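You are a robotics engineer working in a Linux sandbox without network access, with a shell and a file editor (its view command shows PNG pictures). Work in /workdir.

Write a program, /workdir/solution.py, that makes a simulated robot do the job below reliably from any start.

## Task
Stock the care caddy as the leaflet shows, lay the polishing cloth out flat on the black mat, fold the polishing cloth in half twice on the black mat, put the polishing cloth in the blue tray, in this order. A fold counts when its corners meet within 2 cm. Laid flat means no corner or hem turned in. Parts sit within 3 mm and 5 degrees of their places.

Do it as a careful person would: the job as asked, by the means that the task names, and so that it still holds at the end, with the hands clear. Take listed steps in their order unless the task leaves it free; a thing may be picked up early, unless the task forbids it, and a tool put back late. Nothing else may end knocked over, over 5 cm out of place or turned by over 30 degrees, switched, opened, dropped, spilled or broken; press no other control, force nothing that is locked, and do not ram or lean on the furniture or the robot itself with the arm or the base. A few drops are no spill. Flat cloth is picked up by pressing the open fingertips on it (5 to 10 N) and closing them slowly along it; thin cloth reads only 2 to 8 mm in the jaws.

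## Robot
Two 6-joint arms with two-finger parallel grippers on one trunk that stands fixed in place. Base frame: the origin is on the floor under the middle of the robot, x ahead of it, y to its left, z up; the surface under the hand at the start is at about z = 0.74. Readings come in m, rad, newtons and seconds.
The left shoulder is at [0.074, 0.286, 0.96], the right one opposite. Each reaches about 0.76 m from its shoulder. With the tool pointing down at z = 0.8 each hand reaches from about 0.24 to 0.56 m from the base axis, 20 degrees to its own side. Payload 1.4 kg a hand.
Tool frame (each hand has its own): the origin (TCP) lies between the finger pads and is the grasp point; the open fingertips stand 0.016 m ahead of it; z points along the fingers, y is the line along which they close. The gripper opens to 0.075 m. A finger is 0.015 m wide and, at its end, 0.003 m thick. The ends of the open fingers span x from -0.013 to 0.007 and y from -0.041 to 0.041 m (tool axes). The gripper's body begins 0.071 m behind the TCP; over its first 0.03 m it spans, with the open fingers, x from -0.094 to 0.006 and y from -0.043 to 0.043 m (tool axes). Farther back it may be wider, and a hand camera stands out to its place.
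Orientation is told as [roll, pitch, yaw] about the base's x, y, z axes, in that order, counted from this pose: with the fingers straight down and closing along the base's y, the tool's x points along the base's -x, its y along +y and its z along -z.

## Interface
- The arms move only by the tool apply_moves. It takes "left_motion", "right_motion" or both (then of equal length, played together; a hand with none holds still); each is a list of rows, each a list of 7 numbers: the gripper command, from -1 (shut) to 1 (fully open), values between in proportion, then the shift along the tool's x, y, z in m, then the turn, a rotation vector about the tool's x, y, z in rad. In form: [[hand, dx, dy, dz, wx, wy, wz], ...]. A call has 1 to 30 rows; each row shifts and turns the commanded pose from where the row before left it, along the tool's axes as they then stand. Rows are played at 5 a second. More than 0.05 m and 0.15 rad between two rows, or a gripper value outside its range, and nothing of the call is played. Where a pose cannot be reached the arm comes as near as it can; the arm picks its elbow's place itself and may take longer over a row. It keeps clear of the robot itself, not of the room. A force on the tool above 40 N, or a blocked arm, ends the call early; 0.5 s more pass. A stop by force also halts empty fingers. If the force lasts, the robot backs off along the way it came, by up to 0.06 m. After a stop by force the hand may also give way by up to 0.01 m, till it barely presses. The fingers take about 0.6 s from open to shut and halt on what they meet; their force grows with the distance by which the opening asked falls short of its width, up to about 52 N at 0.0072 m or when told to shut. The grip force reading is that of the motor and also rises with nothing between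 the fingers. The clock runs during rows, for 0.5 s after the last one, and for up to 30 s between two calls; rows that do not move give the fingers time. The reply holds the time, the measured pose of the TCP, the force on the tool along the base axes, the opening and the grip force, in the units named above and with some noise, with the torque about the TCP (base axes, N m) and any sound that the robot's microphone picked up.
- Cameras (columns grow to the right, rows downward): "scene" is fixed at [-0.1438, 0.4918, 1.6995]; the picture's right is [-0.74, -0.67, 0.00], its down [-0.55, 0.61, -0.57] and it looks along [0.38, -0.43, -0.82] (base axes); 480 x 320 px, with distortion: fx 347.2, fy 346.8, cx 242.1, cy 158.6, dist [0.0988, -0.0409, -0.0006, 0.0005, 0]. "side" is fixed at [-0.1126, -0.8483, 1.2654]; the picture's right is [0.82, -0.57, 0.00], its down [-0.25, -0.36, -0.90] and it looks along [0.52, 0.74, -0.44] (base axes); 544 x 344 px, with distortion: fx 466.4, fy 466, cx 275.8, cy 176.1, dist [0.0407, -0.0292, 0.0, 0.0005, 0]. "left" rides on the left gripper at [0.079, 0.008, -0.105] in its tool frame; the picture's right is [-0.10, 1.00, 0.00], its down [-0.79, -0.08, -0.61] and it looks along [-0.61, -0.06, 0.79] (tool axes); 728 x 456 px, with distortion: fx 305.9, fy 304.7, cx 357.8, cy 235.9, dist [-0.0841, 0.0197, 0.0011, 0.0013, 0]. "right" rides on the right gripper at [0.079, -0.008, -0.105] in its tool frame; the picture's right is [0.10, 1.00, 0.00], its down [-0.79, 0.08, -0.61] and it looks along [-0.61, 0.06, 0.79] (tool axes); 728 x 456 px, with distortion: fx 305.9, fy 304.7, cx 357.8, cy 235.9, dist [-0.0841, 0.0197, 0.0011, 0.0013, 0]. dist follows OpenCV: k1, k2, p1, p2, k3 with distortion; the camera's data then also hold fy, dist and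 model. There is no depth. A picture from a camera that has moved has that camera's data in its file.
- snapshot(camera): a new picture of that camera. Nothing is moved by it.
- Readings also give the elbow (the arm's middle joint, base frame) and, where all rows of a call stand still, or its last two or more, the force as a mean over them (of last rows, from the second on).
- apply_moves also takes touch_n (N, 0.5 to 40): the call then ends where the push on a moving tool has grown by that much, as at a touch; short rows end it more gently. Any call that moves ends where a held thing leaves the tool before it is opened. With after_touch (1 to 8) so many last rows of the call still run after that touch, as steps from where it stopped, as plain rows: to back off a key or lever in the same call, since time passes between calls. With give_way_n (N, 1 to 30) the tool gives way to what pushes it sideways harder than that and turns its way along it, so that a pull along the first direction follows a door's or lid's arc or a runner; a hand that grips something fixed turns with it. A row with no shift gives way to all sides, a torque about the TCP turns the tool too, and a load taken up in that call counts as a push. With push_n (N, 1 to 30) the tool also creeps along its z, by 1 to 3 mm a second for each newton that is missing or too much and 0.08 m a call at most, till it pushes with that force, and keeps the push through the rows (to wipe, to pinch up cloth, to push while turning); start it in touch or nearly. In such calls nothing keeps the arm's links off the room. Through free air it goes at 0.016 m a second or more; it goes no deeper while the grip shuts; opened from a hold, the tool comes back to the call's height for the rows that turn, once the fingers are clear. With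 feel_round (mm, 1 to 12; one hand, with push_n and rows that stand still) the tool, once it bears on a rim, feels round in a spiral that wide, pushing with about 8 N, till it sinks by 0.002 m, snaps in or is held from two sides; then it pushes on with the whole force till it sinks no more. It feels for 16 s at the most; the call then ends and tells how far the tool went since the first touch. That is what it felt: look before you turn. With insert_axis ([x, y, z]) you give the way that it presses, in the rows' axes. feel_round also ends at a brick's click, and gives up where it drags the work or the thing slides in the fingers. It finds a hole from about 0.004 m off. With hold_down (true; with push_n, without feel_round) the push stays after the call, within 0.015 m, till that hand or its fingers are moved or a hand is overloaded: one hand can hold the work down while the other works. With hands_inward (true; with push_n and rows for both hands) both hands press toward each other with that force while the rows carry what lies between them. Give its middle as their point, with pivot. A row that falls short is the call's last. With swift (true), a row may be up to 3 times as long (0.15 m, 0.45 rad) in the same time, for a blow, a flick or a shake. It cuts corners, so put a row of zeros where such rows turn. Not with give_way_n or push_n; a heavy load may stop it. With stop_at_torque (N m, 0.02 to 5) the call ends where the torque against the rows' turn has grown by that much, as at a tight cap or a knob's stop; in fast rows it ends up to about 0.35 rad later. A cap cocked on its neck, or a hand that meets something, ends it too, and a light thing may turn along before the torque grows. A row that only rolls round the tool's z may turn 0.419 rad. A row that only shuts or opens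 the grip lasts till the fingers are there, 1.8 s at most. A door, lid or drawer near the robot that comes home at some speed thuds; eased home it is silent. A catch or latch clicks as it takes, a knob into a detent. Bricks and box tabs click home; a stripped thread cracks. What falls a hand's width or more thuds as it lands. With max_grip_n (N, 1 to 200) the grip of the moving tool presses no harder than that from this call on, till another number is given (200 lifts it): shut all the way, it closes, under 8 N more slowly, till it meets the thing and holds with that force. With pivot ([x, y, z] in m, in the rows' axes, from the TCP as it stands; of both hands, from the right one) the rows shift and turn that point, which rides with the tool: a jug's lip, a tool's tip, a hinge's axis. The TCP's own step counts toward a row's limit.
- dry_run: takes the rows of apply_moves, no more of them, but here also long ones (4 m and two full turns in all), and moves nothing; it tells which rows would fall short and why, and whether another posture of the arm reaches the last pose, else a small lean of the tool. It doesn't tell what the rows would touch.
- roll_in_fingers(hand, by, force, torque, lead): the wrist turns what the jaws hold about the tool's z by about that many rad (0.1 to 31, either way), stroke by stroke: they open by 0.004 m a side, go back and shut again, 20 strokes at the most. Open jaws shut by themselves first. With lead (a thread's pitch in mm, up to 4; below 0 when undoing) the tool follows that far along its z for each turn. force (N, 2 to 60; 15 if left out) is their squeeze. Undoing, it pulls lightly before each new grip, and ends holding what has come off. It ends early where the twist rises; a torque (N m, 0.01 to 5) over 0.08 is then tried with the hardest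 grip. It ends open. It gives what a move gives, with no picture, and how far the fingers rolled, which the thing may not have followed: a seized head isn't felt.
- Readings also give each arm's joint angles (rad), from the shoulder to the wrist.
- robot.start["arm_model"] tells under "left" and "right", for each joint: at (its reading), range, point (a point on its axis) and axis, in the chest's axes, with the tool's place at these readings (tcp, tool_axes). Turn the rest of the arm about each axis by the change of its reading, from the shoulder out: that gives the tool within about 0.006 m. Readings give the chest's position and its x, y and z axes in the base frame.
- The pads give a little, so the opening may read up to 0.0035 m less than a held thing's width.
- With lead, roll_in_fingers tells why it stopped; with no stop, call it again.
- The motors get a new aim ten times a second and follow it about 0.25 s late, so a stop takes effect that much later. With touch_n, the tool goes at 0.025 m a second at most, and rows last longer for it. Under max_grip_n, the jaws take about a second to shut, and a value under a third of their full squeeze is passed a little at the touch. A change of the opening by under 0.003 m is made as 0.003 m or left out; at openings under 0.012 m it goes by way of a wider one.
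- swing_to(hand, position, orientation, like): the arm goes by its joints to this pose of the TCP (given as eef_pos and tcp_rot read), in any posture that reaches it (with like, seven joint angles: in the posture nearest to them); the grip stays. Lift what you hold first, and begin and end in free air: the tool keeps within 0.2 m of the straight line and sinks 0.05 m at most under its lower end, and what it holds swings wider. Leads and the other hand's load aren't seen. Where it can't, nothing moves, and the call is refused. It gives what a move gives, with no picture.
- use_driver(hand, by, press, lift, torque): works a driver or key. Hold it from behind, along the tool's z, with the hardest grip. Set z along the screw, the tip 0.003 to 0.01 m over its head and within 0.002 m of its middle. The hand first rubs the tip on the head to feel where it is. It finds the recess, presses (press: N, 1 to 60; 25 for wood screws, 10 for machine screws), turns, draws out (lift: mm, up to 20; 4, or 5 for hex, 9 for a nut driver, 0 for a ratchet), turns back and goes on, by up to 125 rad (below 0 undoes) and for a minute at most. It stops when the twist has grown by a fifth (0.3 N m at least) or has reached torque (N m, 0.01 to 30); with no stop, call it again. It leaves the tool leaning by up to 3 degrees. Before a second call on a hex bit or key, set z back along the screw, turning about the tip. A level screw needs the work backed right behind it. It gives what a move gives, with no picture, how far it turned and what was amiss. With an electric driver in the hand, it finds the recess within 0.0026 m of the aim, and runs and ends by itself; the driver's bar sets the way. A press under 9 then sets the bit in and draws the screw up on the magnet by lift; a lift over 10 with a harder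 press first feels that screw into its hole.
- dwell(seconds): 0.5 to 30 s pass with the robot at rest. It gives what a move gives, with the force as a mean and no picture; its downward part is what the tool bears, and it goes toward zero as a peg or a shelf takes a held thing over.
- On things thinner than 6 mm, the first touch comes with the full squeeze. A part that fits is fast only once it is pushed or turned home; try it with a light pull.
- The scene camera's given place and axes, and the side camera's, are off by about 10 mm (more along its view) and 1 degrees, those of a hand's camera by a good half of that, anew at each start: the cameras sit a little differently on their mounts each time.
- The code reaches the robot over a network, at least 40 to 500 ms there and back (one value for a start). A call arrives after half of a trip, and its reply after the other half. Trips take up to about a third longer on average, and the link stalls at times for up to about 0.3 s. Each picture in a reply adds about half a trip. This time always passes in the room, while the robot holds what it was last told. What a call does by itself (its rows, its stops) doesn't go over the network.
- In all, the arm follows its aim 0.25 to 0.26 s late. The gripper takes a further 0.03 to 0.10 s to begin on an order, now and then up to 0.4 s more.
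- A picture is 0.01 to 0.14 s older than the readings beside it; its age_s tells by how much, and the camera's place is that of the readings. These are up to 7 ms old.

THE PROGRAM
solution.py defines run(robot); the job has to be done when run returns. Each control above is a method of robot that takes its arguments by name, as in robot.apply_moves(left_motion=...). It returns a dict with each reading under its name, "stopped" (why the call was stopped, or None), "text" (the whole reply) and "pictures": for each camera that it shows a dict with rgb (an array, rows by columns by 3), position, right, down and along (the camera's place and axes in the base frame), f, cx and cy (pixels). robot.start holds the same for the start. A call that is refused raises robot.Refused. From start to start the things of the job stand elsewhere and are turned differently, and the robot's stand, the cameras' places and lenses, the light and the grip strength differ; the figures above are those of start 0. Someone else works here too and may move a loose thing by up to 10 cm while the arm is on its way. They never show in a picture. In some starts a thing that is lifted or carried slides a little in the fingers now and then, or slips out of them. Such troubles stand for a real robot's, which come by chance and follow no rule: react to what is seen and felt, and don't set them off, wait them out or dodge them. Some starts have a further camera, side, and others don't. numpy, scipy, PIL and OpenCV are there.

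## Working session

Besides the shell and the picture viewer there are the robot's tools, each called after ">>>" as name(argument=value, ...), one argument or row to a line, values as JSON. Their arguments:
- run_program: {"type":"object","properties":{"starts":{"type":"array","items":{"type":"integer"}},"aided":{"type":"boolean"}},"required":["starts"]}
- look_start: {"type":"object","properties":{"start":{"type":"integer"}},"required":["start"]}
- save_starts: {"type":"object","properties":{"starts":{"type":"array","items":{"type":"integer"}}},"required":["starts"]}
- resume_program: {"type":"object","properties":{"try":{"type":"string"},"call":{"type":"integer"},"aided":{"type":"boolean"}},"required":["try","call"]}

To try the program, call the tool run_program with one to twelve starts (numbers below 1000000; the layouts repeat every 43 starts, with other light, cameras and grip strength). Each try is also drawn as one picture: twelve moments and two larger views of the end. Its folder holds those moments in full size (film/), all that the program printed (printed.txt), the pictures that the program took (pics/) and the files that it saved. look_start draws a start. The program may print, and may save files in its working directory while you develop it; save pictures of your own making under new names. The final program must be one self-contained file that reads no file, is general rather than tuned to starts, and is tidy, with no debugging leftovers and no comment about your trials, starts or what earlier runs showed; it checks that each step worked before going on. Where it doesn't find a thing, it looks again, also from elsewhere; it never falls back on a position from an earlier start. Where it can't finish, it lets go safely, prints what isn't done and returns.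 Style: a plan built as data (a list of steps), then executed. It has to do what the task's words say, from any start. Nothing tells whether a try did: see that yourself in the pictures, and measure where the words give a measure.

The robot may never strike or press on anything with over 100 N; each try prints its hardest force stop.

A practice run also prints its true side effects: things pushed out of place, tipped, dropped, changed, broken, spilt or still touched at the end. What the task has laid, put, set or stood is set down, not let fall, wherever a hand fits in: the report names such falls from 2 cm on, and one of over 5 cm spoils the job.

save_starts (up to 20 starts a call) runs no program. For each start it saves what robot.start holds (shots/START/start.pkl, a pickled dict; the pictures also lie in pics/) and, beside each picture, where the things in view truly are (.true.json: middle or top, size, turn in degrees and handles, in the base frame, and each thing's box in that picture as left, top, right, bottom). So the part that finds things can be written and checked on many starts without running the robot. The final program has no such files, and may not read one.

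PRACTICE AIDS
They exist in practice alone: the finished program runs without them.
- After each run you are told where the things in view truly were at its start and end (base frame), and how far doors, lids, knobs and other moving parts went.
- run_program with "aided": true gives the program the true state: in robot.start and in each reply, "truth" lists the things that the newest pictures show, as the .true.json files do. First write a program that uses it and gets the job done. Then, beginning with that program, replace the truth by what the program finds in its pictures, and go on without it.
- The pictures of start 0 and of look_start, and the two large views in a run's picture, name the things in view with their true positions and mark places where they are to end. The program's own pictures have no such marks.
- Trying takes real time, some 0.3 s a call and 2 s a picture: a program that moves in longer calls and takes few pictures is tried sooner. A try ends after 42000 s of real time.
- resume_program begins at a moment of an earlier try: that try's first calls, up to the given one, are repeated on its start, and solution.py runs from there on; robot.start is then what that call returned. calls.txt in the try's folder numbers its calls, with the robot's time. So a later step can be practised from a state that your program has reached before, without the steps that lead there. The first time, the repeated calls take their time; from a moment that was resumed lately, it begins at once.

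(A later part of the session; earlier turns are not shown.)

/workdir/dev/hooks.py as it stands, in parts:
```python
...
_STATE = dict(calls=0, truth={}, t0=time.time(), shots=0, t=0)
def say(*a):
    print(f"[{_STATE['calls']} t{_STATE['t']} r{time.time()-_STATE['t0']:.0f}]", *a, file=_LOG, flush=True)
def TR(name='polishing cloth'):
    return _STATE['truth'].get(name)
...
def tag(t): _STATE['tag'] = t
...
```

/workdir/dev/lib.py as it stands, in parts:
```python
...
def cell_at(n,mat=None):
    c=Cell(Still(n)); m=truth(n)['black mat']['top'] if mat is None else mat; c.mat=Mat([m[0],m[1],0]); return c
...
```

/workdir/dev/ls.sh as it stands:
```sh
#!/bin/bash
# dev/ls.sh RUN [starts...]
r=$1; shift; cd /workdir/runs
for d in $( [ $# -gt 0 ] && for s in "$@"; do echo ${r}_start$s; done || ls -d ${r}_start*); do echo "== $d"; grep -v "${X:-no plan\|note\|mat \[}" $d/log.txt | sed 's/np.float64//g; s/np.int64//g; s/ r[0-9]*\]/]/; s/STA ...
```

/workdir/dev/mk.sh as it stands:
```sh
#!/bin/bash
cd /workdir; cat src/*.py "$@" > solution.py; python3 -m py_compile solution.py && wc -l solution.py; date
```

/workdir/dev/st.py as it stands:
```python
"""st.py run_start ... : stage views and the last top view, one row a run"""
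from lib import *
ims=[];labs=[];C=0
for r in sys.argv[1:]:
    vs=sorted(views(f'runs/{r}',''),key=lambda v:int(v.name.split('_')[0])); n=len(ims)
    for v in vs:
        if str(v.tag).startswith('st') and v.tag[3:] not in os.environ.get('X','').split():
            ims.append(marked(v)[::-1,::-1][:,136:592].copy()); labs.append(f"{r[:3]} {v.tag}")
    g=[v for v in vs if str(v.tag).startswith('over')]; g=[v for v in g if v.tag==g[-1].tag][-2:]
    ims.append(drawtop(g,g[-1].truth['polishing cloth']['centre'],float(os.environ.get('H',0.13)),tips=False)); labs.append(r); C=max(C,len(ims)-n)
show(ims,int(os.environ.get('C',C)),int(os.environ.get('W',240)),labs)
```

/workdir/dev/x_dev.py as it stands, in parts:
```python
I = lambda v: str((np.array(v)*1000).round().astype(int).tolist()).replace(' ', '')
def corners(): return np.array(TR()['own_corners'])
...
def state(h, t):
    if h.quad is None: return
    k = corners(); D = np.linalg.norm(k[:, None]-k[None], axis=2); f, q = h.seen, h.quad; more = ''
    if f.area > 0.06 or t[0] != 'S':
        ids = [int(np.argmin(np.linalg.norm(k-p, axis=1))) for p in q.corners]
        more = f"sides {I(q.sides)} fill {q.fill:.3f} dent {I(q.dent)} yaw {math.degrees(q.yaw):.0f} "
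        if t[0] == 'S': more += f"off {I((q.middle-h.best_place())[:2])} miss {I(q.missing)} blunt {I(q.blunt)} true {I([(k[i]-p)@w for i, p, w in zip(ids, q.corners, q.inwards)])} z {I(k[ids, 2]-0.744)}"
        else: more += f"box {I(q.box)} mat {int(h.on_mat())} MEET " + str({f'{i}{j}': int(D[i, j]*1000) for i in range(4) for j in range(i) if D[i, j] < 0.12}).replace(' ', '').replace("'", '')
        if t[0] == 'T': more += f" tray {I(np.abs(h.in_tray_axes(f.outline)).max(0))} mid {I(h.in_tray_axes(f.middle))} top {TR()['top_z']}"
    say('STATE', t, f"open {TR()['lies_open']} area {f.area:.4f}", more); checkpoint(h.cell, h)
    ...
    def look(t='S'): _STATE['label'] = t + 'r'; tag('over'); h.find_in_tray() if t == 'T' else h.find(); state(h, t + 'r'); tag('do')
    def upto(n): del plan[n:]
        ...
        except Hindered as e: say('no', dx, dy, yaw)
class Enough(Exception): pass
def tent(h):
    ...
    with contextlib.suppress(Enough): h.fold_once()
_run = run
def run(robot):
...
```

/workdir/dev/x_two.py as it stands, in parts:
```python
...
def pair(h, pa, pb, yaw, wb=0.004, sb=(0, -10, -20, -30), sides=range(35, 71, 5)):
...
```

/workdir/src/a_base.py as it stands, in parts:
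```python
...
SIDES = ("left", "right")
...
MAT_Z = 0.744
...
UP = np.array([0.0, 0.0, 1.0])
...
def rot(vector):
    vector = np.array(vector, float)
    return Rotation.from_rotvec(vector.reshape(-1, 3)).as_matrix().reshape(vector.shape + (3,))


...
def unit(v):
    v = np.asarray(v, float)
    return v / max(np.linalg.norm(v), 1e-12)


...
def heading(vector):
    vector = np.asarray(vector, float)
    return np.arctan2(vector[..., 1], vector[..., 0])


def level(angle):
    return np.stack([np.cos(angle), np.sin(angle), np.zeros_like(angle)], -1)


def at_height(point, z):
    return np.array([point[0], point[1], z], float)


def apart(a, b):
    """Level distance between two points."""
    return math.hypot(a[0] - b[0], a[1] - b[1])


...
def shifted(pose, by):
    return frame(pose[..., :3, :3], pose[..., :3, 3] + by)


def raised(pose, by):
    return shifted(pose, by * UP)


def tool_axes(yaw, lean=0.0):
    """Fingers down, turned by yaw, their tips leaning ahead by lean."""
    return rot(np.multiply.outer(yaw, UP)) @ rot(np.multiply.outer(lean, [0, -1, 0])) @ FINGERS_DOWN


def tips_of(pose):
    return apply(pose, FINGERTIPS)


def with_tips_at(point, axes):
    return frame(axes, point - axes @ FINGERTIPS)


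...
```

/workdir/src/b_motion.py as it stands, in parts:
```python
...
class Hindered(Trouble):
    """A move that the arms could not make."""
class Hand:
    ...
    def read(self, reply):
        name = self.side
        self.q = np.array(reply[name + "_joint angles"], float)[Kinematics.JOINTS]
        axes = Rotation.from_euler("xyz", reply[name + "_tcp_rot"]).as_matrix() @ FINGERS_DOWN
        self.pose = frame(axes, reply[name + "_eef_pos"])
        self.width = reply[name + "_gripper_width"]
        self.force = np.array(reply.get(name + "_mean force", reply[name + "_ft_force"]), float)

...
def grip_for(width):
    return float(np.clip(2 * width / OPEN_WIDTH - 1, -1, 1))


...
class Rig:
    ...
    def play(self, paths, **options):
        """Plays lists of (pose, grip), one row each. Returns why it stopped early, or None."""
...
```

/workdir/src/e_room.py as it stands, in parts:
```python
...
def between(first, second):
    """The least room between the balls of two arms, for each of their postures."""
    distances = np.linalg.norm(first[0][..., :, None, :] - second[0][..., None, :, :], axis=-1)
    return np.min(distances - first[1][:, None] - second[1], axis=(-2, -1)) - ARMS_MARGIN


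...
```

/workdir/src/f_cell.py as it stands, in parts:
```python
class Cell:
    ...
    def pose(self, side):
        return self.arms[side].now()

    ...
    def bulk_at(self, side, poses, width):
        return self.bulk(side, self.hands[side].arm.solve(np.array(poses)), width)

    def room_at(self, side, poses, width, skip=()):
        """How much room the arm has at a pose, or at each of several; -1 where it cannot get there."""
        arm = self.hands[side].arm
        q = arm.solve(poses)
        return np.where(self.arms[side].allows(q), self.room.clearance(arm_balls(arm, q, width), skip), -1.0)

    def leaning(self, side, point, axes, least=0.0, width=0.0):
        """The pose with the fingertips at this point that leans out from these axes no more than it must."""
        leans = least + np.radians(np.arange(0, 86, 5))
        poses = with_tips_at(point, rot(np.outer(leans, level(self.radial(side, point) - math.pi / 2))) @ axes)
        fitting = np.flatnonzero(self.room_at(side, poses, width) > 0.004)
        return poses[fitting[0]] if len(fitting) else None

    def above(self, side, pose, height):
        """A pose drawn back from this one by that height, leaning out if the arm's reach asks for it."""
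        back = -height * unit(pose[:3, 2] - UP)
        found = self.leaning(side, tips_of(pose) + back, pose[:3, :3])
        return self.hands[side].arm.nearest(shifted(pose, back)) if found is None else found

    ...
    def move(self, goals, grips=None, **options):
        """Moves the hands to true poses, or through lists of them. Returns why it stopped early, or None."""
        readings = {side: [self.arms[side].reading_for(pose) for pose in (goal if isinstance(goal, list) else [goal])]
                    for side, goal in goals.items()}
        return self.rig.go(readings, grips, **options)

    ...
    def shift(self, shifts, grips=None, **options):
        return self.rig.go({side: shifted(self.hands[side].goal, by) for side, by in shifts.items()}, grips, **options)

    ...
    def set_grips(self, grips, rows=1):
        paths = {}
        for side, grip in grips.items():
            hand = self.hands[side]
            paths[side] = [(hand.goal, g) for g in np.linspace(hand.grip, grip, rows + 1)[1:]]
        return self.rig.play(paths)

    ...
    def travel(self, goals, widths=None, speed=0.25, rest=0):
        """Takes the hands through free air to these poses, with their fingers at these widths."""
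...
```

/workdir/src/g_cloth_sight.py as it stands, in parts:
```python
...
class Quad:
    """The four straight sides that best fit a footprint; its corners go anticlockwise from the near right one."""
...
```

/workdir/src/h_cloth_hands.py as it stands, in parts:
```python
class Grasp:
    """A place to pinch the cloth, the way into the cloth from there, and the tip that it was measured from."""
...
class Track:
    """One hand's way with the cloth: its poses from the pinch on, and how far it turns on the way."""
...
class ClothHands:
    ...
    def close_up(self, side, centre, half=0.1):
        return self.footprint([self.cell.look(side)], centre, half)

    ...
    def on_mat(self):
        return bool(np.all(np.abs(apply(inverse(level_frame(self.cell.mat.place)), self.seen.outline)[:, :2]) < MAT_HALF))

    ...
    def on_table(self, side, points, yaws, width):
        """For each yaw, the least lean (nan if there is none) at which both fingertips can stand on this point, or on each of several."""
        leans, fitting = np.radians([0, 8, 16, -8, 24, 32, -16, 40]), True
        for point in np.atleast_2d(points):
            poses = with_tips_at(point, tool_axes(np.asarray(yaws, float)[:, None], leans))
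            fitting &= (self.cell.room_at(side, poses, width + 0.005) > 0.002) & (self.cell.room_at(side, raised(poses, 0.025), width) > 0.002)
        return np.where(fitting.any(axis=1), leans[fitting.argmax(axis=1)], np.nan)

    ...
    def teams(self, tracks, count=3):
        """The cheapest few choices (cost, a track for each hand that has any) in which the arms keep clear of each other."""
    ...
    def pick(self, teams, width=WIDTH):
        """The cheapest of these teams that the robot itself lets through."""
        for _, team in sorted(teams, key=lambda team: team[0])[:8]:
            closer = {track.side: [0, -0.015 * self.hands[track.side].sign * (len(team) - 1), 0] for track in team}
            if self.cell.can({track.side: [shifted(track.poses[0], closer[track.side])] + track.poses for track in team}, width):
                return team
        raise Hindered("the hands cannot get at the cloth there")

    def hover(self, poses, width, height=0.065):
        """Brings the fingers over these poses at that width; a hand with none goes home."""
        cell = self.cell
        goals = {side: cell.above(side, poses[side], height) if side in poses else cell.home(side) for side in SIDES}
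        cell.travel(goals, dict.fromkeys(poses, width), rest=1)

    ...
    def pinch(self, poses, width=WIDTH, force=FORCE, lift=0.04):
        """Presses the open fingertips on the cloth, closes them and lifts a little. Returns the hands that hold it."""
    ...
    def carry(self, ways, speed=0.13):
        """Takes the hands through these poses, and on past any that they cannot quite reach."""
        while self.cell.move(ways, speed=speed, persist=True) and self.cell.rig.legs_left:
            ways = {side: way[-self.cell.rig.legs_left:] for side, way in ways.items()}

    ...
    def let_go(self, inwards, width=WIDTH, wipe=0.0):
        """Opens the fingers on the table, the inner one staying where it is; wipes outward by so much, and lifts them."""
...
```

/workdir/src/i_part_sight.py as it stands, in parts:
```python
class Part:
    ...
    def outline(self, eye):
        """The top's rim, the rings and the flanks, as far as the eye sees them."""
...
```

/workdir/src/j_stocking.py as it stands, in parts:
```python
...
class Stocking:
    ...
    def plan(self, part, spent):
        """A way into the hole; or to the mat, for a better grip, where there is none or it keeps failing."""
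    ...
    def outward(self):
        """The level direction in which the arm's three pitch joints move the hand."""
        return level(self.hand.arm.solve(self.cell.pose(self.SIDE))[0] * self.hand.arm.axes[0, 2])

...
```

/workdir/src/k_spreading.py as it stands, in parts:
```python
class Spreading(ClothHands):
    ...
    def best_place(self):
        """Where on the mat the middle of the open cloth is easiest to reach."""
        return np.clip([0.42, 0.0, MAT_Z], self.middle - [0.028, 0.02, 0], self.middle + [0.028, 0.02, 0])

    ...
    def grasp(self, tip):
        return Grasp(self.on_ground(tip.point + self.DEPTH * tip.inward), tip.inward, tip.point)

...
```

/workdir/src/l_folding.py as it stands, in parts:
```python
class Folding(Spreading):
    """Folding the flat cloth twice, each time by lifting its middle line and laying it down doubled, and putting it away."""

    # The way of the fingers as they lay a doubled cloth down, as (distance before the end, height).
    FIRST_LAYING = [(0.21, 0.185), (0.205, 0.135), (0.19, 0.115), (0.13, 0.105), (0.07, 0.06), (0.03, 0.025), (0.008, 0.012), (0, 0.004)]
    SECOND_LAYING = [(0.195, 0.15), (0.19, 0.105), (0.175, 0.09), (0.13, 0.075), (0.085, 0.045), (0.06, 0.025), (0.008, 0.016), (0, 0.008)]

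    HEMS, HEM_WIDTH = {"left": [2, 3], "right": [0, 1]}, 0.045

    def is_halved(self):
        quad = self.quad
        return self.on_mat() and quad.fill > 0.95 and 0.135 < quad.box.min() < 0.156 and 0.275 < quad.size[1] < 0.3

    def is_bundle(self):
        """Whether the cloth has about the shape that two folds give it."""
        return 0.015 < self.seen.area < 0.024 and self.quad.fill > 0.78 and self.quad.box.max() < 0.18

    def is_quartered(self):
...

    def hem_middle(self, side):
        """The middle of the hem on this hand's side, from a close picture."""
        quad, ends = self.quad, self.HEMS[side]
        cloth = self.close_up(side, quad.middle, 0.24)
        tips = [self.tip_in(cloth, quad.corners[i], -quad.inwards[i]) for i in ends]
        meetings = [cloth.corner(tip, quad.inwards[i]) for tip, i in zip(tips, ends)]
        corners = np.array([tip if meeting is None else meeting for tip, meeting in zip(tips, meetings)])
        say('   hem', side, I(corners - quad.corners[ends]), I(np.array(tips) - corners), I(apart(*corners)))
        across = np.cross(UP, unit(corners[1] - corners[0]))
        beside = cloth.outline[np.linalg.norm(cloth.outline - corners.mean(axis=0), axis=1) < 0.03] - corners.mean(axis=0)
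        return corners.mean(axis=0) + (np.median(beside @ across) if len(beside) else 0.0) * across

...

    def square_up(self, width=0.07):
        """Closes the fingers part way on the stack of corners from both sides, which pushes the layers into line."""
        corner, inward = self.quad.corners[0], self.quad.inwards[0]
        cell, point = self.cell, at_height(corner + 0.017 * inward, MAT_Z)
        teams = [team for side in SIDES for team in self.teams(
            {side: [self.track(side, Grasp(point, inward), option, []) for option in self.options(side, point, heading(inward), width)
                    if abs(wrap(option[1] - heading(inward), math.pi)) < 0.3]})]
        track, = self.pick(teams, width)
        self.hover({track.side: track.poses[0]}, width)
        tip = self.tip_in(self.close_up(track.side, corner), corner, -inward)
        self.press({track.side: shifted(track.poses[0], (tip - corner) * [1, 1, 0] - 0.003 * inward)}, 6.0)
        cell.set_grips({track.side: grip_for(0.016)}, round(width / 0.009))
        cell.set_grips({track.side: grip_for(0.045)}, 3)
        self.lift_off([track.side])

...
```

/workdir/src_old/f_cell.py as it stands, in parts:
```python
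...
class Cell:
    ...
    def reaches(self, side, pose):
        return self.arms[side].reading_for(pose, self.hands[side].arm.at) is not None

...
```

```bash
cd /workdir; head -3 runs/098_start31/calls.txt | cut -c1-200; tail -2 runs/098_start31/calls.txt | cut -c1-200; ls runs/098_start31/ck; grep -n "tent\|TENT" -r runs/06[7-9]*/log.txt runs/070*/log.txt | cut -c1-260; cat src/k_spreading.py
```

```text
1 4.0 s apply_moves
2 4.1 s snapshot
3 4.4 s snapshot
209 339.1 s snapshot
210 339.5 s snapshot
171.pkl
210.pkl
start.pkl
runs/067_start10/log.txt:4:[99 t148.3 r502]    TENT l w 2.1 seen a 1.9 span 265 true shift 1.5 tips off 5.5 r w 2.2 seen a -11.6 span 247 true shift 5.0 tips off -5.0
runs/068_start10/log.txt:4:[101 t150.2 r56]    TENT l w 1.8 seen a 6.0 span 252 true shift -4.3 tips off 7.2 r w 1.9 seen a -8.0 span 250 true shift 5.5 tips off -2.1
runs/069_start10/log.txt:5:[102 t152.2 r68]    TENT l w 2.1 seen a 12.8 span 255 true shift -9.0 tips off 6.2 r w 2.5 seen a -5.5 span 235 true shift -0.1 tips off -5.6
runs/070_start10/log.txt:4:[101 t156.3 r99]    TENT l w 2.4 seen a 0.2 span 230 true shift -0.5 tips off 3.9 r w 2.7 seen a -12.4 span 219 true shift 7.0 tips off -4.5


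class Spreading(ClothHands):
    """Laying the cloth out flat: hanging it up and laying it down till it is open, then seeing to its corners."""

    SIDE_LENGTH, HANG = 0.283, 0.265
    CORNER_HANDS = ("right", "right", "left", "left")

    def __init__(self, cell):
        super().__init__(cell)
        self.luck = np.random.default_rng(0)
        self.spent, self.tried, self.areas, self.passed = [], [], [], set()

    def best_place(self):
        """Where on the mat the middle of the open cloth is easiest to reach."""
        return np.clip([0.42, 0.0, MAT_Z], self.middle - [0.028, 0.02, 0], self.middle + [0.028, 0.02, 0])

    def doubtful(self, quad):
        """The corners that may be turned in."""
        return [i for i in np.argsort(-quad.blunt) if quad.missing[i] > 0.018 or i not in self.passed and max(quad.blunt[i], 0.6 * quad.missing[i]) > 0.0055]

    def is_flat(self):
        quad = self.quad
        return (self.seen.area > 0.078 and self.on_mat() and not self.doubtful(quad) and quad.sides.min() > 0.274 and quad.dent < 0.009
                and abs(quad.yaw) < 0.25 and apart(quad.middle, self.best_place()) < 0.05)

    def grasp(self, tip):
        return Grasp(self.on_ground(tip.point + self.DEPTH * tip.inward), tip.inward, tip.point)

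    def aim(self, side, tip):
        """How far a close picture shows a tip of the cloth from where it was seen."""
        cloth = self.close_up(side, tip)
        if np.min(np.linalg.norm((cloth.outline - tip)[:, :2], axis=1), initial=1) > 0.022:
            raise Hindered("the cloth is not where it was seen")
        return min([(near.point - tip) * [1, 1, 0] for near in cloth.tips() if apart(near.point, tip) < 0.025], key=np.linalg.norm, default=0.0)

    def take(self, team):
        """Pinches with each hand, and once more with one that missed."""
        self.hover({track.side: track.poses[0] for track in team}, self.WIDTH)
        for deeper in (0.0, 0.008):
            held = self.pinch({track.side: shifted(track.poses[0], self.aim(track.side, track.grasp.tip) + deeper * track.grasp.inward)
                               for track in team})
            team = [track for track in team if track.side not in held]
            if not team:
                return
            self.cell.move({track.side: self.cell.above(track.side, track.poses[0], 0.065) for track in team},
                           {track.side: grip_for(self.WIDTH) for track in team}, rest=2)
        raise Hindered("the cloth did not come up in the fingers")

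    def stretch(self):
        """Draws the hands apart till the cloth is taut between them; returns their distance."""
        def spread():
            return apart(self.cell.tips("left"), self.cell.tips("right"))

        asked = spread()
        while asked < 0.44 and all(self.holds(side) for side in SIDES):
            stopped = self.cell.shift({side: [0, hand.sign * 0.012, 0] for side, hand in self.hands.items()}, speed=0.1)
            asked += 0.024
            pull = (self.hands["right"].force[1] - self.hands["left"].force[1]) / 2
            if stopped or (asked - spread() > 0.015 and pull > 2.3) or asked - spread() > 0.035:
                return spread() - 0.006 - 0.002 * max(pull - 2, 0)
        return spread()

    @staticmethod
    def descent(start, end, hang):
        """Points from which a hanging cloth lands with its tail at start, and is drawn out and dragged on to end."""
        along, length = unit((end - start) * [1, 1, 0]), apart(start, end)
        profile = [(0.0, 1.08), (0.04, 0.92), (0.2, 0.76), (0.55, 0.5), (0.88, 0.25), (1.04, 0.13)]
        points = [at_height(start + min(run * hang, length - 0.03) * along, MAT_Z + rise * hang) for run, rise in profile]
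        return points + [at_height(end - 0.008 * along, MAT_Z + 0.018), end]

    def laying(self, side, width, way):
        """One hand's stations as both lay down a cloth held this wide, away from the robot (way 1) or toward it."""
        end = self.best_place() + [0.125 * way, self.hands[side].sign * width / 2, 0.001]
        start = np.array([max(self.middle[0] - 0.26, 0.215) if way > 0 else self.middle[0] + 0.2, *end[1:]])
        return [(point, 1.0) for point in self.descent(start, end, self.HANG)]

    def hanging_teams(self, pair, width):
        """Teams that take the cloth by a left and a right place, turn it square and lay it down as it trails."""
        edge, low = pair[0].point - pair[1].point, (pair[0].point + pair[1].point) / 2
        swing = wrap(math.pi / 2 - heading(edge))
        options = [self.options(side, grasp.point, heading(grasp.inward))[:9] for side, grasp in zip(SIDES, pair)]
        trailing = np.cross(unit(edge), self.seen.middle - low)[2]
        teams = []
        for way in (1, -1) if abs(swing) < 2.1 else ():
            tracks = {}
            for side, grasp, choices in zip(SIDES, pair, options):
                sign, laying = self.hands[side].sign, self.laying(side, width, way)
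                top = np.array([min(laying[0][0][0], 0.55), self.best_place()[1], 1.07])
                stations = [(at_height(low + share * (top - low), low[2] + share ** 0.6 * (top[2] - low[2]))
                             + sign * (0.5 - 0.04 * share) * rot(share * swing * UP) @ edge, share) for share in (0.15, 0.4, 0.7, 1.0)]
                askew = wrap(heading(grasp.inward) - heading(-sign * edge))
                tracks[side] = [self.track(side, grasp, option, stations + laying, swing + np.clip(askew, -1, 1) - askew) for option in choices]
            teams += [(cost + 0.3 * abs(swing) + np.clip(-60 * way * trailing, 0, 3), team) for cost, team in self.teams(tracks)]
        return teams

    def hang(self, first, second, width):
        """Takes the cloth up taut between both hands, and lays it down on the mat."""
        cell = self.cell
        team = self.pick([team for pair in ((first, second), (second, first)) for team in self.hanging_teams(pair, width) if team[0] < 3.5])
        yield
        self.take(team)
        self.carry({track.side: track.poses[1:5] for track in team}, 0.2)
        width, way = self.stretch(), np.sign(team[0].poses[-1][0, 3] - self.middle[0])
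        poses = {track.side: self.along(track.side, self.laying(track.side, width, way), heading(track.poses[0][:3, 1]) - math.pi / 2 + track.turn, 0, 0)
                 for track in team}
        if None in poses.values() or not cell.can(poses, 0.0):
            poses = {track.side: track.poses[5:] for track in team}
        self.carry(poses, 0.15)
        self.spent = [cell.tips(side) for side in SIDES]
        self.let_go({track.side: track.inward() for track in team})

    def drape(self, grasp, hang=0.37):
        """Hangs the cloth from one place and draws it out across the mat."""
        teams = []
        for side in SIDES:
            options, tracks = self.options(side, grasp.point, heading(grasp.inward))[:4], []
            for direction in np.radians([-90, -115, -70, 90, 115, 70]):
                along, turn = level(direction), wrap(direction + math.pi - heading(grasp.inward))
                end = self.middle + 0.004 * UP + 0.4 * hang * along + [np.clip(0.41 - self.middle[0], -0.05, 0.05), 0, 0]
                descent = self.descent(end - 1.2 * hang * along, end, hang)
                tail = np.array([at_height(point, MAT_Z + 0.01) for point in descent[:3]])
                snags = sum(thing.distance(tail).min() < 0.03 for thing in self.cell.room.things.values())
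                stations = [(at_height(grasp.point + share * (descent[0] - grasp.point), grasp.point[2] + share ** 0.5 * hang), share)
                            for share in (0.1, 0.35, 0.65)] + [(point, 1.0) for point in descent]
                tracks += [self.track(side, grasp, (cost + (1.1 - part) * abs(turn) + snags + abs(along[0]) / 2, yaw, lean), stations, part * turn)
                           for cost, yaw, lean in options for part in (1.0, 0.5)]
            teams += self.teams({side: tracks})
        track, = self.pick(teams)
        yield
        self.take([track])
        self.carry({track.side: track.poses[1:]}, 0.2)
        self.spent = []
        self.let_go({track.side: track.inward()})

    def beside(self, tip):
        """A grasp some way along the longer straight edge that runs from a tip, or None if it has no such edge."""
        run, way = max((self.seen.straight_run(tip.index, way), way) for way in (-1, 1))
        index = tip.index + way * min(run - 12, 110)
        inward = np.cross(UP, unit(self.seen.at(index + 10) - self.seen.at(index - 10)))
        return Grasp(self.on_ground(self.seen.at(index) + 0.016 * inward), unit(inward + tip.inward), tip.point) if run > 70 else None

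    def liftings(self):
        """Ways to take the cloth up and lay it down again, as (promise, action, its grasps)."""
        cloth = self.seen
        tips = cloth.tips()
        stuck = len(self.areas) > 3 and max(self.areas[-3:]) < min(max(self.areas[:-3]) + 0.003, 0.06)
        rim = [Tip(cloth.at(i), np.cross(UP, unit(cloth.at(i + 15) - cloth.at(i - 15))), i, 0.03) for i in range(0, len(cloth.outline), 90)]
        heaped = self.cell.ground(cloth.middle) < MAT_Z
        found = [((0.6 if stuck else 0.1) * tip.chance * (0.1 if heaped and tip.inward[0] < -0.1 else 1), self.drape, [self.grasp(tip)])
                 for tip in tips + rim]
        for first, second in () if heaped else itertools.combinations(tips, 2):
            length = apart(first.point, second.point)
            if 0.15 < length <= 0.31:
                found.append((cloth.hem_chance(first, second), self.hang, [self.grasp(first), self.grasp(second), 0.24]))
            for end, corner in ((first, second), (second, first)) if length > 0.29 and cloth.area < 0.06 else ():
                if self.beside(corner):
                    found.append((0.4 * corner.chance, self.hang, [self.grasp(end), self.beside(corner), 0.3]))
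        return found

    def freshness(self, grasps):
        """Less than 1 for places at which the cloth was last held, or could not be taken."""
        used = [sum(apart(grasp.point, point) < 0.05 for point in self.spent) for grasp in grasps if isinstance(grasp, Grasp)]
        return 0.8 ** sum(used) * 0.3 ** min(used)

    def pull_corners(self, ends):
        """Presses each hand on a corner and draws it out; ends tells where each lies, its way inward and where it belongs."""
        def team_for(tips, inset=0.018):
            return self.pick(self.teams({side: self.strokes(side, at_height(tips[side] + inset * inward, MAT_Z), at_height(goal + inset * inward, MAT_Z))
                                         for side, (_, inward, goal) in ends.items()}), 0.0)

        self.hover({track.side: track.poses[0] for track in team_for({side: end[0] for side, end in ends.items()})}, 0.05, 0.08)
        self.slide(team_for({side: self.tip_in(self.close_up(side, tip), tip, -inward) for side, (tip, inward, _) in ends.items()}))

    def tauten(self, quad):
        """Draws out both diagonals, and with that moves the cloth toward its best place."""
        off = self.best_place() - quad.middle
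        middle, yaw = quad.middle + off * min(1.0, 0.04 / np.linalg.norm(off)), quad.yaw - np.clip(quad.yaw, -0.2, 0.2)
        outwards = level(yaw + np.radians([-135, -45, 45, 135]))
        goals, tips = middle + (self.SIDE_LENGTH / math.sqrt(2) + 0.006) * outwards, quad.corners
        for diagonal in sorted([(0, 2), (1, 3)], key=lambda pair: apart(*quad.corners[list(pair)])):
            self.pull_corners({self.CORNER_HANDS[i]: (tips[i], -outwards[i], goals[i]) for i in diagonal})
            tips = middle + (quad.corners - quad.middle) @ rot((quad.yaw - yaw) * UP)

    def inspect(self, side, corner, inward):
        """A corner's tip and how blunt it is, as seen from over the cloth, from where one that only stands up looks whole."""
        spot = corner + 0.075 * inward
        poses = [with_tips_at(spot, tool_axes(yaw, lean)) for _, yaw, lean in self.options(side, spot, heading(inward) + math.pi / 2) if level(yaw) @ inward < 0.3]
        track, = self.pick(self.teams({side: [Track(side, Grasp(spot, inward), 0.0, [pose]) for pose in poses]}), OPEN_WIDTH)
        self.hover({side: track.poses[0]}, OPEN_WIDTH, 0.075)
        cloth = self.close_up(side, corner)
        tip = self.tip_in(cloth, corner + 0.01 * inward, -inward, 0.05)
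        edge = cloth.outline[np.linalg.norm(cloth.outline - tip, axis=1) < 0.05]
        say('   blunt', round(1000 * cloth.bluntness(tip, inward), 1))
        return at_height(edge[(edge - tip) @ inward < 0.005].mean(axis=0), MAT_Z), cloth.bluntness(tip, inward)

    def skim(self, side, start, end, inward, rise):
        """Feels for the cloth at start, and passes the shut fingertips to end this high above it."""
        cell, hand = self.cell, self.hands[side]
        track, = self.pick(self.teams({side: self.strokes(side, start, end, heading(inward) + math.pi / 2)}), 0.0)
        self.hover({side: track.poses[0]}, 0.0, 0.035)
        self.touch({side: track.poses[0]}, 3.0)
        height = hand.pose[2, 3] + rise
        cell.shift({side: (rise + 0.003) * UP})
        for share in [0.0] + [1 / 7] * 7:
            cell.shift({side: share * (end - start) + 0.8 * (height - hand.pose[2, 3]) * UP}, speed=0.08)
        self.lift_off([side])

    def turn_out(self, quad, i):
        """Looks closely at a corner, and brushes it open if it is turned over."""
        side, corner, inward = self.CORNER_HANDS[i], at_height(quad.corners[i], MAT_Z), quad.inwards[i]
        for rise in (0.003, 0.0015, None):
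            tip, blunt = self.inspect(side, corner, inward)
            if blunt < 0.0065 and quad.missing[i] < 0.018 or blunt < 0.005:
                return self.passed.add(i)
            if rise:
                self.skim(side, tip + (max(blunt, quad.missing[i]) + 0.022) * inward, tip - (quad.missing[i] + 0.022) * inward, inward, rise)

    def scrape(self, quad, side):
        """Draws one side of the cloth out over the mat's edge and back, which strips out whatever is tucked under it."""
        ends = [i for i in range(4) if self.CORNER_HANDS[i] == side]
        out, hem = np.array([0.0, self.hands[side].sign, 0.0]), quad.corners[ends].mean(axis=0)
        tucked = np.clip(max(1.5 * quad.missing[ends].max(), self.SIDE_LENGTH - quad.sides[1::2].min()), 0.025, 0.06)
        run = MAT_HALF[1] - np.min((quad.corners[ends] - self.middle) @ out) + tucked + 0.012
        self.drag([side], hem - max(tucked + 0.025, run + (hem - self.middle) @ out - MAT_HALF[1] + 0.012) * out, run * out)
        self.drag([other_side(side)], 2 * quad.middle - hem + (run + 0.03) * out, -(run + (quad.middle - self.middle) @ out) * out)

    def remedies(self, quad):
        """What may be done for a nearly flat cloth without lifting it, best first."""
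        if self.seen.area < 0.062 or quad.fill < 0.86 or quad.missing.max() > 0.04 or abs(quad.yaw) > 0.4:
            return []
        turned = self.doubtful(quad)
        sides = sorted(SIDES, key=lambda side: -sum(quad.blunt[i] for i in range(4) if self.CORNER_HANDS[i] == side))
        narrow = quad.sides[1::2].min() < 0.268 and quad.size[0] > 0.265 or quad.dent > 0.009 and quad.sides.min() > 0.268
        hems = [(self.scrape, side) for side in sides if narrow]
        if self.seen.area < 0.072 or quad.sides.min() < 0.24:
            return hems
        corners = [(self.turn_out, i) for i in turned] + [(self.scrape, self.CORNER_HANDS[i]) for i in turned]
        first = corners + [(self.tauten,)] if quad.sides.min() > 0.265 else [(self.tauten,)] + corners
        return first + hems + first

    def dress(self):
        """Does the next of these that has not been tried since the cloth was laid; false if none is left."""
        remedies = self.remedies(self.quad)
        for place, remedy in enumerate(remedies):
            if self.tried.count(remedy) < remedies[:place + 1].count(remedy):
                self.tried.append(remedy)
                say('  act', remedy[0].__name__, remedy[1:])
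                remedy[0](self.quad, *remedy[1:])
                return True
        return False

    def lift(self):
        """Takes the cloth up and lays it down again, in the most promising way that the hands can go."""
        self.areas.append(self.seen.area)
        chosen = sorted(((promise * self.freshness(grasps) * self.luck.uniform(0.8, 1.2), action, grasps)
                         for promise, action, grasps in self.liftings()), key=lambda choice: -choice[0])
        for promise, action, grasps in chosen[:14]:
            moves = action(*grasps)
            try:
                next(moves)
            except Hindered:
                say('  no plan', action.__name__, round(promise, 2)); continue
            say('  act', action.__name__, round(promise, 2), [label(g) for g in grasps])
            self.spent += [grasp.point for grasp in grasps[:2]]
            self.tried, self.passed = [], set()
            return next(moves, None)
        raise Trouble("the polishing cloth lies where the hands cannot take it")

    def spread(self):
        if not self.dress():
            self.lift()
```

```bash
cd /workdir; cp -r src bak_src_103; python3 - <<'EOF'
s=open('src/l_folding.py').read()
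a=s.index('    def hem_middle'); b=s.index('    def square_up')
new='''    def reaches(self, cloth, point, inward):
        """How far a close picture shows the cloth to reach from a point near its edge: to the right, to the left and outward."""
        offsets = cloth.outline[cloth.free] - point
        depth, aside = offsets @ inward, offsets @ np.cross(UP, inward)
        ends = [(np.abs(depth - 0.04) < 0.028) & (sign * aside > 0.06) for sign in (-1, 1)]
        if min(end.sum() for end in ends) < 15:
            raise Hindered("the ends of the cloth are not in view")
        lines = [np.polyfit(depth[end], aside[end], 1) for end in ends]
        edge = (np.abs(aside) < 0.05) & (depth < 0.05)
        return [abs(offset) / math.hypot(1, slope) for slope, offset in lines] + [-np.median(depth[edge]) if edge.sum() > 10 else np.nan]

    def pinch_middles(self, tracks, width, force, inset, bias=0.0, within=0.0045, tries=4):
        """Each hand pinches midway along its edge of the cloth, and sets the cloth down to try again if that is seen to be off."""
        cell, nudges = self.cell, dict.fromkeys((track.side for track in tracks), 0.0)
        for left_to_go in reversed(range(tries)):
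            for track in tracks:
                inward, point = track.grasp.inward, tips_of(track.poses[0])
                right, left, out = self.reaches(self.close_up(track.side, self.quad.middle, 0.26), point, inward)
                track.poses[0] = shifted(track.poses[0], ((left - right) / 2 + bias + nudges[track.side]) * np.cross(UP, inward)
                                         + np.nan_to_num(inset - out) * inward)
                aimed(self, track, right, left, out)
            held, missed = self.pinch({track.side: track.poses[0] for track in tracks}, width, force, 0.022), []
            for track in tracks:
                right, left, _ = self.reaches(self.close_up(track.side, self.quad.middle, 0.26), cell.tips(track.side), track.grasp.inward)
                off = (right - left) / 2 - bias
                pinched(self, track, right, left, off)
                if track.side not in held or left_to_go and (abs(off) > within or right + left > 0.265):
                    nudges[track.side] -= np.clip(0.4 * off, -0.004, 0.004) * (track.side in held)
                    missed.append(track)
            if not missed:
                return
            tracks = missed
            cell.move({track.side: raised(track.poses[0], 0.006) for track in tracks}, speed=0.1, persist=True)
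            cell.set_grips({track.side: grip_for(width) for track in tracks}, 5)
            cell.move({track.side: cell.above(track.side, track.poses[0], 0.08) for track in tracks}, rest=1)
        raise Hindered("the cloth did not come up in the fingers")

    def hem_tracks(self, side, point):
        """Tracks on which a hand lifts the cloth by this point of a side hem, and lays it down square to the robot."""
        cell, quad, sign = self.cell, self.quad, self.hands[side].sign
        end = np.array([max(self.middle[0] - 0.15, 0.31), self.best_place()[1] + sign * (apart(point, quad.middle) + 0.003), MAT_Z])
        stations = [(point + rise * UP, quad.yaw) for rise in (0.07, 0.13, 0.18)] + [(end + [back, 0, rise], 0.0) for back, rise in self.FIRST_LAYING]
        tracks = []
        for askew, lean in itertools.product((0.0, 0.2, 0.4), (0.15, 0.27, 0.0)):
            turn = -sign * (math.pi / 2 - askew)
            first = with_tips_at(point, tool_axes(quad.yaw + turn, lean))
            if cell.room_at(side, first, self.HEM_WIDTH) > 0.002:
                poses = [cell.leaning(side, spot, tool_axes(yaw + turn, lean), width=0.01) for spot, yaw in stations]
                if not any(pose is None for pose in poses):
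                    tracks.append(Track(side, Grasp(point, level(quad.yaw - sign * math.pi / 2)), 3 * askew + abs(lean - 0.15), [first] + poses))
        return tracks

    def fold_once(self):
        """Both hands lift the cloth by the middles of its side hems, and lay it down with the fold toward the robot."""
        hems = {side: self.quad.corners[self.HEMS[side]].mean(axis=0) for side in SIDES}
        team = self.pick(self.teams({side: self.hem_tracks(side, at_height(hems[side] + 0.017 * unit(self.quad.middle - hems[side]), MAT_Z))
                                     for side in SIDES}, 8))
        self.hover({track.side: track.poses[0] for track in team}, self.HEM_WIDTH, 0.11)
        self.pinch_middles(team, self.HEM_WIDTH, self.FORCE, 0.017)
        spare = (apart(*[self.cell.tips(side) for side in SIDES]) - apart(*[track.grasp.point for track in team])) / 2
        self.carry({track.side: [shifted(pose, -spare * track.grasp.inward) for pose in track.poses[1:]] for track in team})
        self.let_go(dict.fromkeys(SIDES, level(0.0)), wipe=0.025)

    def abreast(self, far, near, width=0.004, rolls=(0, -10, -20, -30)):
        """Poses for the left and right hand on two points of a ridge. They are too close for both to stand upright, so the left lies over."""
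        cell, yaw = self.cell, heading(far - near)
        choices = {"left": (far, 0.004, [(roll + 0.3 * abs(lean), roll, lean) for roll in range(50, 71, 5) for lean in range(-10, 31, 5)]),
                   "right": (near, width, [(0.4 * lean - 1.2 * roll, roll, lean) for roll in rolls for lean in range(5, 46, 5)])}
        found = []
        for side, (point, span, tilts) in choices.items():
            costs, rolled, leans = np.radians(tilts).T
            poses = with_tips_at(point, rot(yaw * UP) @ rot(np.outer(rolled, [-1, 0, 0])) @ tool_axes(0.0 * leans, leans))
            fitting = cell.room_at(side, poses, max(span, 0.02 * (side == "left"))) > 0.002
            found.append([(cost, pose, cell.bulk_at(side, [pose], span)) for cost, pose in zip(costs[fitting], poses[fitting])])
        for left, right in sorted(itertools.product(*found), key=lambda pair: pair[0][0] + pair[1][0]):
            if between(left[2], right[2]).min() > 0.012:
                return left[1], right[1]
        raise Hindered("the hands cannot get at the cloth there")

    def fold_again(self):
        """The hands lift the halved cloth by the middles of its open edge and its fold, and lay it down with the new fold to the left."""
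        cell, quad, ahead = self.cell, self.quad, level(self.quad.yaw)
        far, near = [at_height(quad.middle + way * (quad.size[0] / 2 - inset) * ahead, MAT_Z) for way, inset in ((1, 0.014), (-1, 0.018))]
        lean = self.on_table("left", far, [quad.yaw], self.FAR_WIDTH)[0]
        if not np.isfinite(lean):
            raise Hindered("the hands cannot get at the cloth there")
        first = Track("left", Grasp(far, -ahead), 0.0, [with_tips_at(far, tool_axes(quad.yaw, lean))])
        self.hover({"left": first.poses[0]}, self.FAR_WIDTH, 0.11)
        self.pinch_middles([first], self.FAR_WIDTH, 10.0, 0.014, self.FAR_BIAS)
        far = tips_of(first.poses[0])
        lying, upright = self.abreast(far + 0.016 * UP, near, self.NEAR_WIDTH, (0,))
        cell.move({"left": lying}, speed=0.08, persist=True)
        cell.travel({"right": cell.above("right", upright, 0.08)}, {"right": self.NEAR_WIDTH}, rest=1)
        second = Track("right", Grasp(near, ahead), 0.0, [upright])
        self.pinch_middles([second], self.NEAR_WIDTH, 10.0, 0.018, self.NEAR_BIAS)
        near = tips_of(second.poses[0])
        middle, half, yaw = (far + near) / 2, apart(far, near) / 2, heading(far - near)
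        run = np.clip(0.0, self.middle[1] + 0.1, self.middle[1] + 0.12) - middle[1]
        stations = [(0.0, 0.04, yaw), (0.0, 0.08, yaw / 2), ((run - self.SECOND_LAYING[0][0]) / 2, 0.13, 0.0)]
        stations += [(run - back, rise, 0.0) for back, rise in self.SECOND_LAYING]
        pairs = [self.abreast(*[middle + [0, y, z] + way * half * level(yaw) for way in (1, -1)]) for y, z, yaw in stations]
        ways = dict(zip(SIDES, map(list, zip(*pairs))))
        self.carry({s: w[:4] for s, w in ways.items()}); stage(self, 'right', 'hang')
        self.carry({s: w[4:] for s, w in ways.items()}); stage(self, 'right', 'laid')
        upward = cell.pose("left")[:3, 1] * np.sign(cell.pose("left")[2, 1])
        cell.rig.play({"left": [(shifted(self.hands["left"].goal, width / 2 * upward), grip_for(width)) for width in (0.008, 0.014, 0.02, 0.02)]})
        cell.shift({"left": [0, 0.03, 0.008]}, speed=0.06)
        cell.shift({"left": [0, 0.03, 0.05]}, speed=0.15)
        self.let_go({"right": level(-math.pi / 2)}, 0.035, wipe=0.025)

'''
s=s[:a]+new+s[b:]
s=s.replace('''    SECOND_LAYING = [(0.195, 0.15), (0.19, 0.105), (0.175, 0.09), (0.13, 0.075), (0.085, 0.045), (0.06, 0.025), (0.008, 0.016), (0, 0.008)]
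''','''    SECOND_LAYING = [(0.26, 0.165), (0.25, 0.135), (0.17, 0.108), (0.115, 0.085), (0.07, 0.052), (0.035, 0.028), (0.008, 0.016), (0, 0.01)]
''').replace('''[0, 1]}, 0.045
''','''[0, 1]}, 0.045
    FAR_WIDTH, NEAR_WIDTH, FAR_BIAS, NEAR_BIAS = 0.052, 0.052, 0.002, -0.003
''')
open('src/l_folding.py','w').write(s)
d=open('dev/x_dev.py').read()
a=d.index('class Enough'); b=d.index('_run = run')
d=d[:a]+'''def spans(h, track, point):
    """true distances from a point to the corners on its right and on its left, upper layer first"""
    k = corners(); o = k - point; inw = track.grasp.inward; aside = o @ np.cross(UP, inw); near = o @ inw < 0.09
    return [sorted((round(1000*math.hypot(*o[i, :2])), i) for i in range(4) if near[i] and s*aside[i] > 0) for s in (-1, 1)]
def brief(x): return ' '.join('/'.join(f'{d}({i})' for d, i in sorted(side, key=lambda t: t[1])) for side in x)
def aimed(h, track, right, left, out):
    if TR(): say('   aim', track.side[0], I([right, left, np.nan_to_num(out)]), 'true from aim', brief(spans(h, track, tips_of(track.poses[0]))))
    _STATE['was'] = _STATE['tag'] if not _STATE['tag'].startswith('st') else _STATE['was']; tag('st ' + _STATE['label'] + track.side[0])
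def pinched(h, track, right, left, off):
    tips = h.cell.tips(track.side); tag(_STATE['was']) if track.side == 'right' or _STATE['label'][0] == 'G' else None
    say('   GOT', track.side[0], I([right, left]), f'off {off*1000:.1f} w {h.hands[track.side].width*1000:.1f} tips {((tips - tips_of(track.poses[0])) @ np.cross(UP, track.grasp.inward))*1000:.1f}',
        *(['true', brief(spans(h, track, tips)), 'z', I(corners()[:, 2] - MAT_Z)] if TR() else []))
def stage(h, side, name):
    if not TR(): return
    t = _STATE['tag']; tag('st ' + name); h.cell.look(side); tag(t); k = corners(); o = h.cell.tips('left')
    say('   ST', name, *[f'{i}:' + I(k[i] - o) for i in range(4)], 'w', I([h.hands[s].width for s in SIDES]))
'''+d[b:]
d=d.replace('''more += f"box {I(q.box)} mat {int(h.on_mat())} MEET "''','''more += f"box {I(q.box)} mat {int(h.on_mat())} " + (f"at {I(k - k.mean(0))} " if D.max() < 0.12 else '') + "MEET "''')
open('dev/x_dev.py','w').write(d)
EOF
grep -n "def with_tips_at" -A4 src/a_base.py; grep -n "def apart" -A3 src/a_base.py
cat >> dev/resume.txt <<'EOF'
104 055_start31 148 look();upto(10);plan[9].__dict__.update(tries=1,fall_back=None);plan[8].__dict__.update(fall_back=None);8
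105 055_start9 141 look();upto(10);plan[9].__dict__.update(tries=1,fall_back=None);plan[8].__dict__.update(fall_back=None);8
106 055_start10 83 look();upto(10);plan[9].__dict__.update(tries=1,fall_back=None);plan[8].__dict__.update(fall_back=None);8
EOF
dev/mk.sh dev/hooks.py dev/x_dev.py
cat > dev/t_f.py <<'EOF'
from lib import *
import time
for mat in ((0.353,-0.12),(0.353,0.13),(0.403,0.08),(0.453,-0.12),(0.503,-0.02),(0.503,0.08)):
    c=cell_at(0,mat); h=Folding(c); q=h.quad=Quad.__new__(Quad); q.yaw=0.05; q.middle=h.best_place()+[0,0,0.003]; q.corners=q.middle+0.2*level(q.yaw+np.radians([-135,-45,45,135]))
    hems={side:q.corners[h.HEMS[side]].mean(axis=0) for side in SIDES}; t=time.time()
    T=h.teams({side:h.hem_tracks(side,at_height(hems[side]+0.017*unit(q.middle-hems[side]),MAT_Z)) for side in SIDES},8)
    print(mat,len(T),[(round(k.cost,2),[round(math.degrees(math.acos(-p[2,2]))) for p in k.poses]) for k in T[0][1]] if T else '',round(time.time()-t,1))
    x=max(mat[0]-0.15,0.31); t=time.time(); out=[]
    for y,z in [(h.best_place()[1],0.016)]+[(np.clip(0,mat[1]+.1,mat[1]+.12)-b,z) for b,z in h.SECOND_LAYING[::3]+h.SECOND_LAYING[-1:]]:
        try: A,B=h.abreast(np.array([x+0.112,y,MAT_Z+z]),np.array([x,y,MAT_Z+z])); out.append(f"{math.degrees(math.asin(-A[1,2])):.0f}/{math.degrees(math.asin(A[0,2])):.0f} {math.degrees(math.asin(-B[1,2])):.0f}/{math.degrees(math.asin(B[0,2])):.0f}")
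        except Hindered: out.append('none')
    print('   ',out,round(time.time()-t,1),h.on_table('left',np.array([x+0.112,h.best_place()[1],MAT_Z]),[0.0],0.052))
EOF
./py dev/t_f.py
```

```text
105:def with_tips_at(point, axes):
106-    return frame(axes, point - axes @ FINGERTIPS)
107-
108-
109-def blend(a, b, share):
58:def apart(a, b):
59-    """Level distance between two points."""
60-    return math.hypot(a[0] - b[0], a[1] - b[1])
61-
2852 solution.py
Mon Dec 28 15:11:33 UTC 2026
(0.353, -0.12) 8 [(0.0, [9, 9, 9, 9, 21, 16, 12, 9, 9, 9, 9, 9]), (0.0, [9, 9, 9, 9, 11, 9, 9, 9, 9, 9, 9, 9])] 0.2
    ['54/-10 -0/5', '60/0 -0/10', '54/-10 -0/5', '54/-10 -0/5', '54/-10 -0/5'] 0.2 [0.2793]
(0.353, 0.13) 8 [(0.0, [9, 9, 9, 9, 11, 9, 9, 9, 9, 9, 9, 9]), (0.0, [9, 9, 9, 9, 21, 16, 12, 9, 9, 9, 9, 9])] 0.2
    ['54/-10 -0/5', '54/-10 -0/5', '54/-10 -0/5', '50/0 -20/5', '50/0 -20/5'] 0.2 [0.]
(0.403, 0.08) 8 [(0.0, [9, 9, 9, 9, 11, 9, 9, 9, 9, 9, 9, 9]), (0.0, [9, 9, 9, 9, 16, 12, 9, 9, 9, 9, 9, 9])] 0.2
    ['54/-10 -0/5', '54/-10 -0/5', '54/-10 -0/5', '50/-5 -10/5', '50/-5 -10/5'] 0.2 [0.]
(0.453, -0.12) 8 [(0.0, [9, 9, 9, 9, 21, 16, 12, 9, 9, 9, 9, 9]), (0.0, [9, 9, 9, 9, 11, 9, 9, 9, 9, 9, 9, 9])] 0.2
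    ['54/-10 -0/5', '60/0 -0/10', '54/-10 -0/5', '54/-10 -0/5', '54/-10 -0/5'] 0.2 [0.2793]
(0.503, -0.02) 8 [(0.0, [9, 9, 9, 9, 20, 15, 11, 9, 9, 9, 9, 9]), (0.0, [9, 9, 9, 9, 20, 15, 11, 9, 9, 9, 9, 9])] 0.2
    ['54/-10 -0/5', '55/0 -0/20', '54/-10 -0/5', '54/-10 -0/5', '54/-10 -0/5'] 0.2 [0.1396]
(0.503, 0.08) 8 [(0.0, [9, 9, 9, 9, 15, 11, 9, 9, 9, 9, 9, 9]), (0.0, [9, 9, 9, 12, 25, 20, 16, 9, 9, 9, 9, 9])] 0.2
    ['54/-10 -0/5', '54/-10 -0/5', '54/-10 -0/5', '50/-5 -0/30', '50/-5 -0/30'] 0.2 [0.]
```

>>> resume_program(
  try="055_start31",
  call=148,
  aided=true,
)

```text
start 31: the program ran to its end; ended at 296 s after 24 calls; force stops 0; side effects: none; picture: runs/104_start31/film.png
truly, at the start (base frame, m): floor oil bottle middle [0.402, -0.193, 0.79], turned 108.0 degrees; beeswax jar middle [0.538, -0.387, 0.76], turned -135.0 degrees; felt buffer middle [0.457, -0.274, 0.764], turned -87.0 degrees; light stain pot middle [0.346, -0.372, 0.763], turned 152.0 degrees; dark stain pot middle [0.325, -0.162, 0.763], turned -75.0 degrees; polishing cloth middle [0.611, 0.411, 0.758], its own corners [[0.573, 0.403, 0.741], [0.624, 0.319, 0.741], [0.551, 0.38, 0.741], [0.675, 0.527, 0.744]], 23% lying open; black mat top [0.503, 0.08, 0.744], turned -90.0 degrees; tray top [0.447, 0.4, 0.744], turned -96.0 degrees; yellow lead middle [0.381, -0.56, 0.743]; yellow plug middle [0.48, -0.53, 0.747], turned -90.0 degrees; yellow plug middle [0.48, -0.59, 0.747], turned -90.0 degrees; blue tray middle [0.447, 0.4, 0.75], turned -96.0 degrees; red plug middle [0.48, -0.674, 0.747], turned -90.0 degrees; gypsum cube middle [0.573, -0.598, 0.775], turned -90.0 degrees; care caddy middle [0.573, -0.245, 0.753], turned -90.0 degrees;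 cement cube middle [0.573, -0.676, 0.775], turned -90.0 degrees
truly, at the end (base frame, m): floor oil bottle middle [0.402, -0.193, 0.79], turned 108.0 degrees; beeswax jar middle [0.538, -0.387, 0.76], turned -135.0 degrees; felt buffer middle [0.457, -0.274, 0.764], turned -87.0 degrees; light stain pot middle [0.346, -0.372, 0.763], turned 152.0 degrees; dark stain pot middle [0.325, -0.162, 0.763], turned -75.0 degrees; polishing cloth middle [0.396, 0.064, 0.746], its own corners [[0.454, 0.21, 0.747], [0.455, 0.208, 0.745], [0.471, -0.076, 0.745], [0.472, -0.075, 0.747]], 51% lying open; black mat top [0.503, 0.08, 0.744], turned -90.0 degrees; tray top [0.447, 0.4, 0.744], turned -96.0 degrees; blue tray middle [0.447, 0.4, 0.75], turned -96.0 degrees; shipping label middle [0.473, 0.705, 0.815], turned -90.0 degrees; yellow lead middle [0.381, -0.56, 0.743]; yellow plug middle [0.48, -0.53, 0.747], turned -90.0 degrees; label feeder middle [0.499, 0.705, 0.777], turned -90.0 degrees; care caddy middle [0.573, -0.245, 0.753], turned -90.0 degrees; yellow plug middle [0.48, -0.59, 0.747], turned -90.0 degrees
Stopped, since a step could not be finished. Not done: fold the polishing cloth in half
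```

```bash
cd /workdir; for r in 104; do dev/ls.sh $r; done; C=5 W=300 ./py dev/st.py 104_start31
```

```text
== 104_start31
[151] Sr open 0.96 area 0.0792 sides [279,286,277,279] fill 0.972 dent 3 yaw 0 off [0,-9] miss [-6,4,3,5] blunt [0,3,3,3] true [1,4,-6,3] z [9,1,3,1]
[154]    aim l [144,136,15] true from aim 136(1) 147(0)
[155]    aim r [133,142,16] true from aim 149(3) 135(2)
[163]    GOT l [127,126] off 0.3 w 2.2 tips -1.7 true 124(1) 129(0) z [2,1,5,1]
[164]    GOT r [124,123] off 0.6 w 2.4 tips 0.8 true 136(3) 119(2) z [2,1,5,1]
[171] F0 open 0.51 area 0.0417 sides [144,288,142,289] fill 0.978 dent 2 yaw 2 box [146,293] mat 0 MEET {10:3,32:2}
[171] STOPPED a step could not be finished File "solution.py", line 2710, in run
[172] END
```

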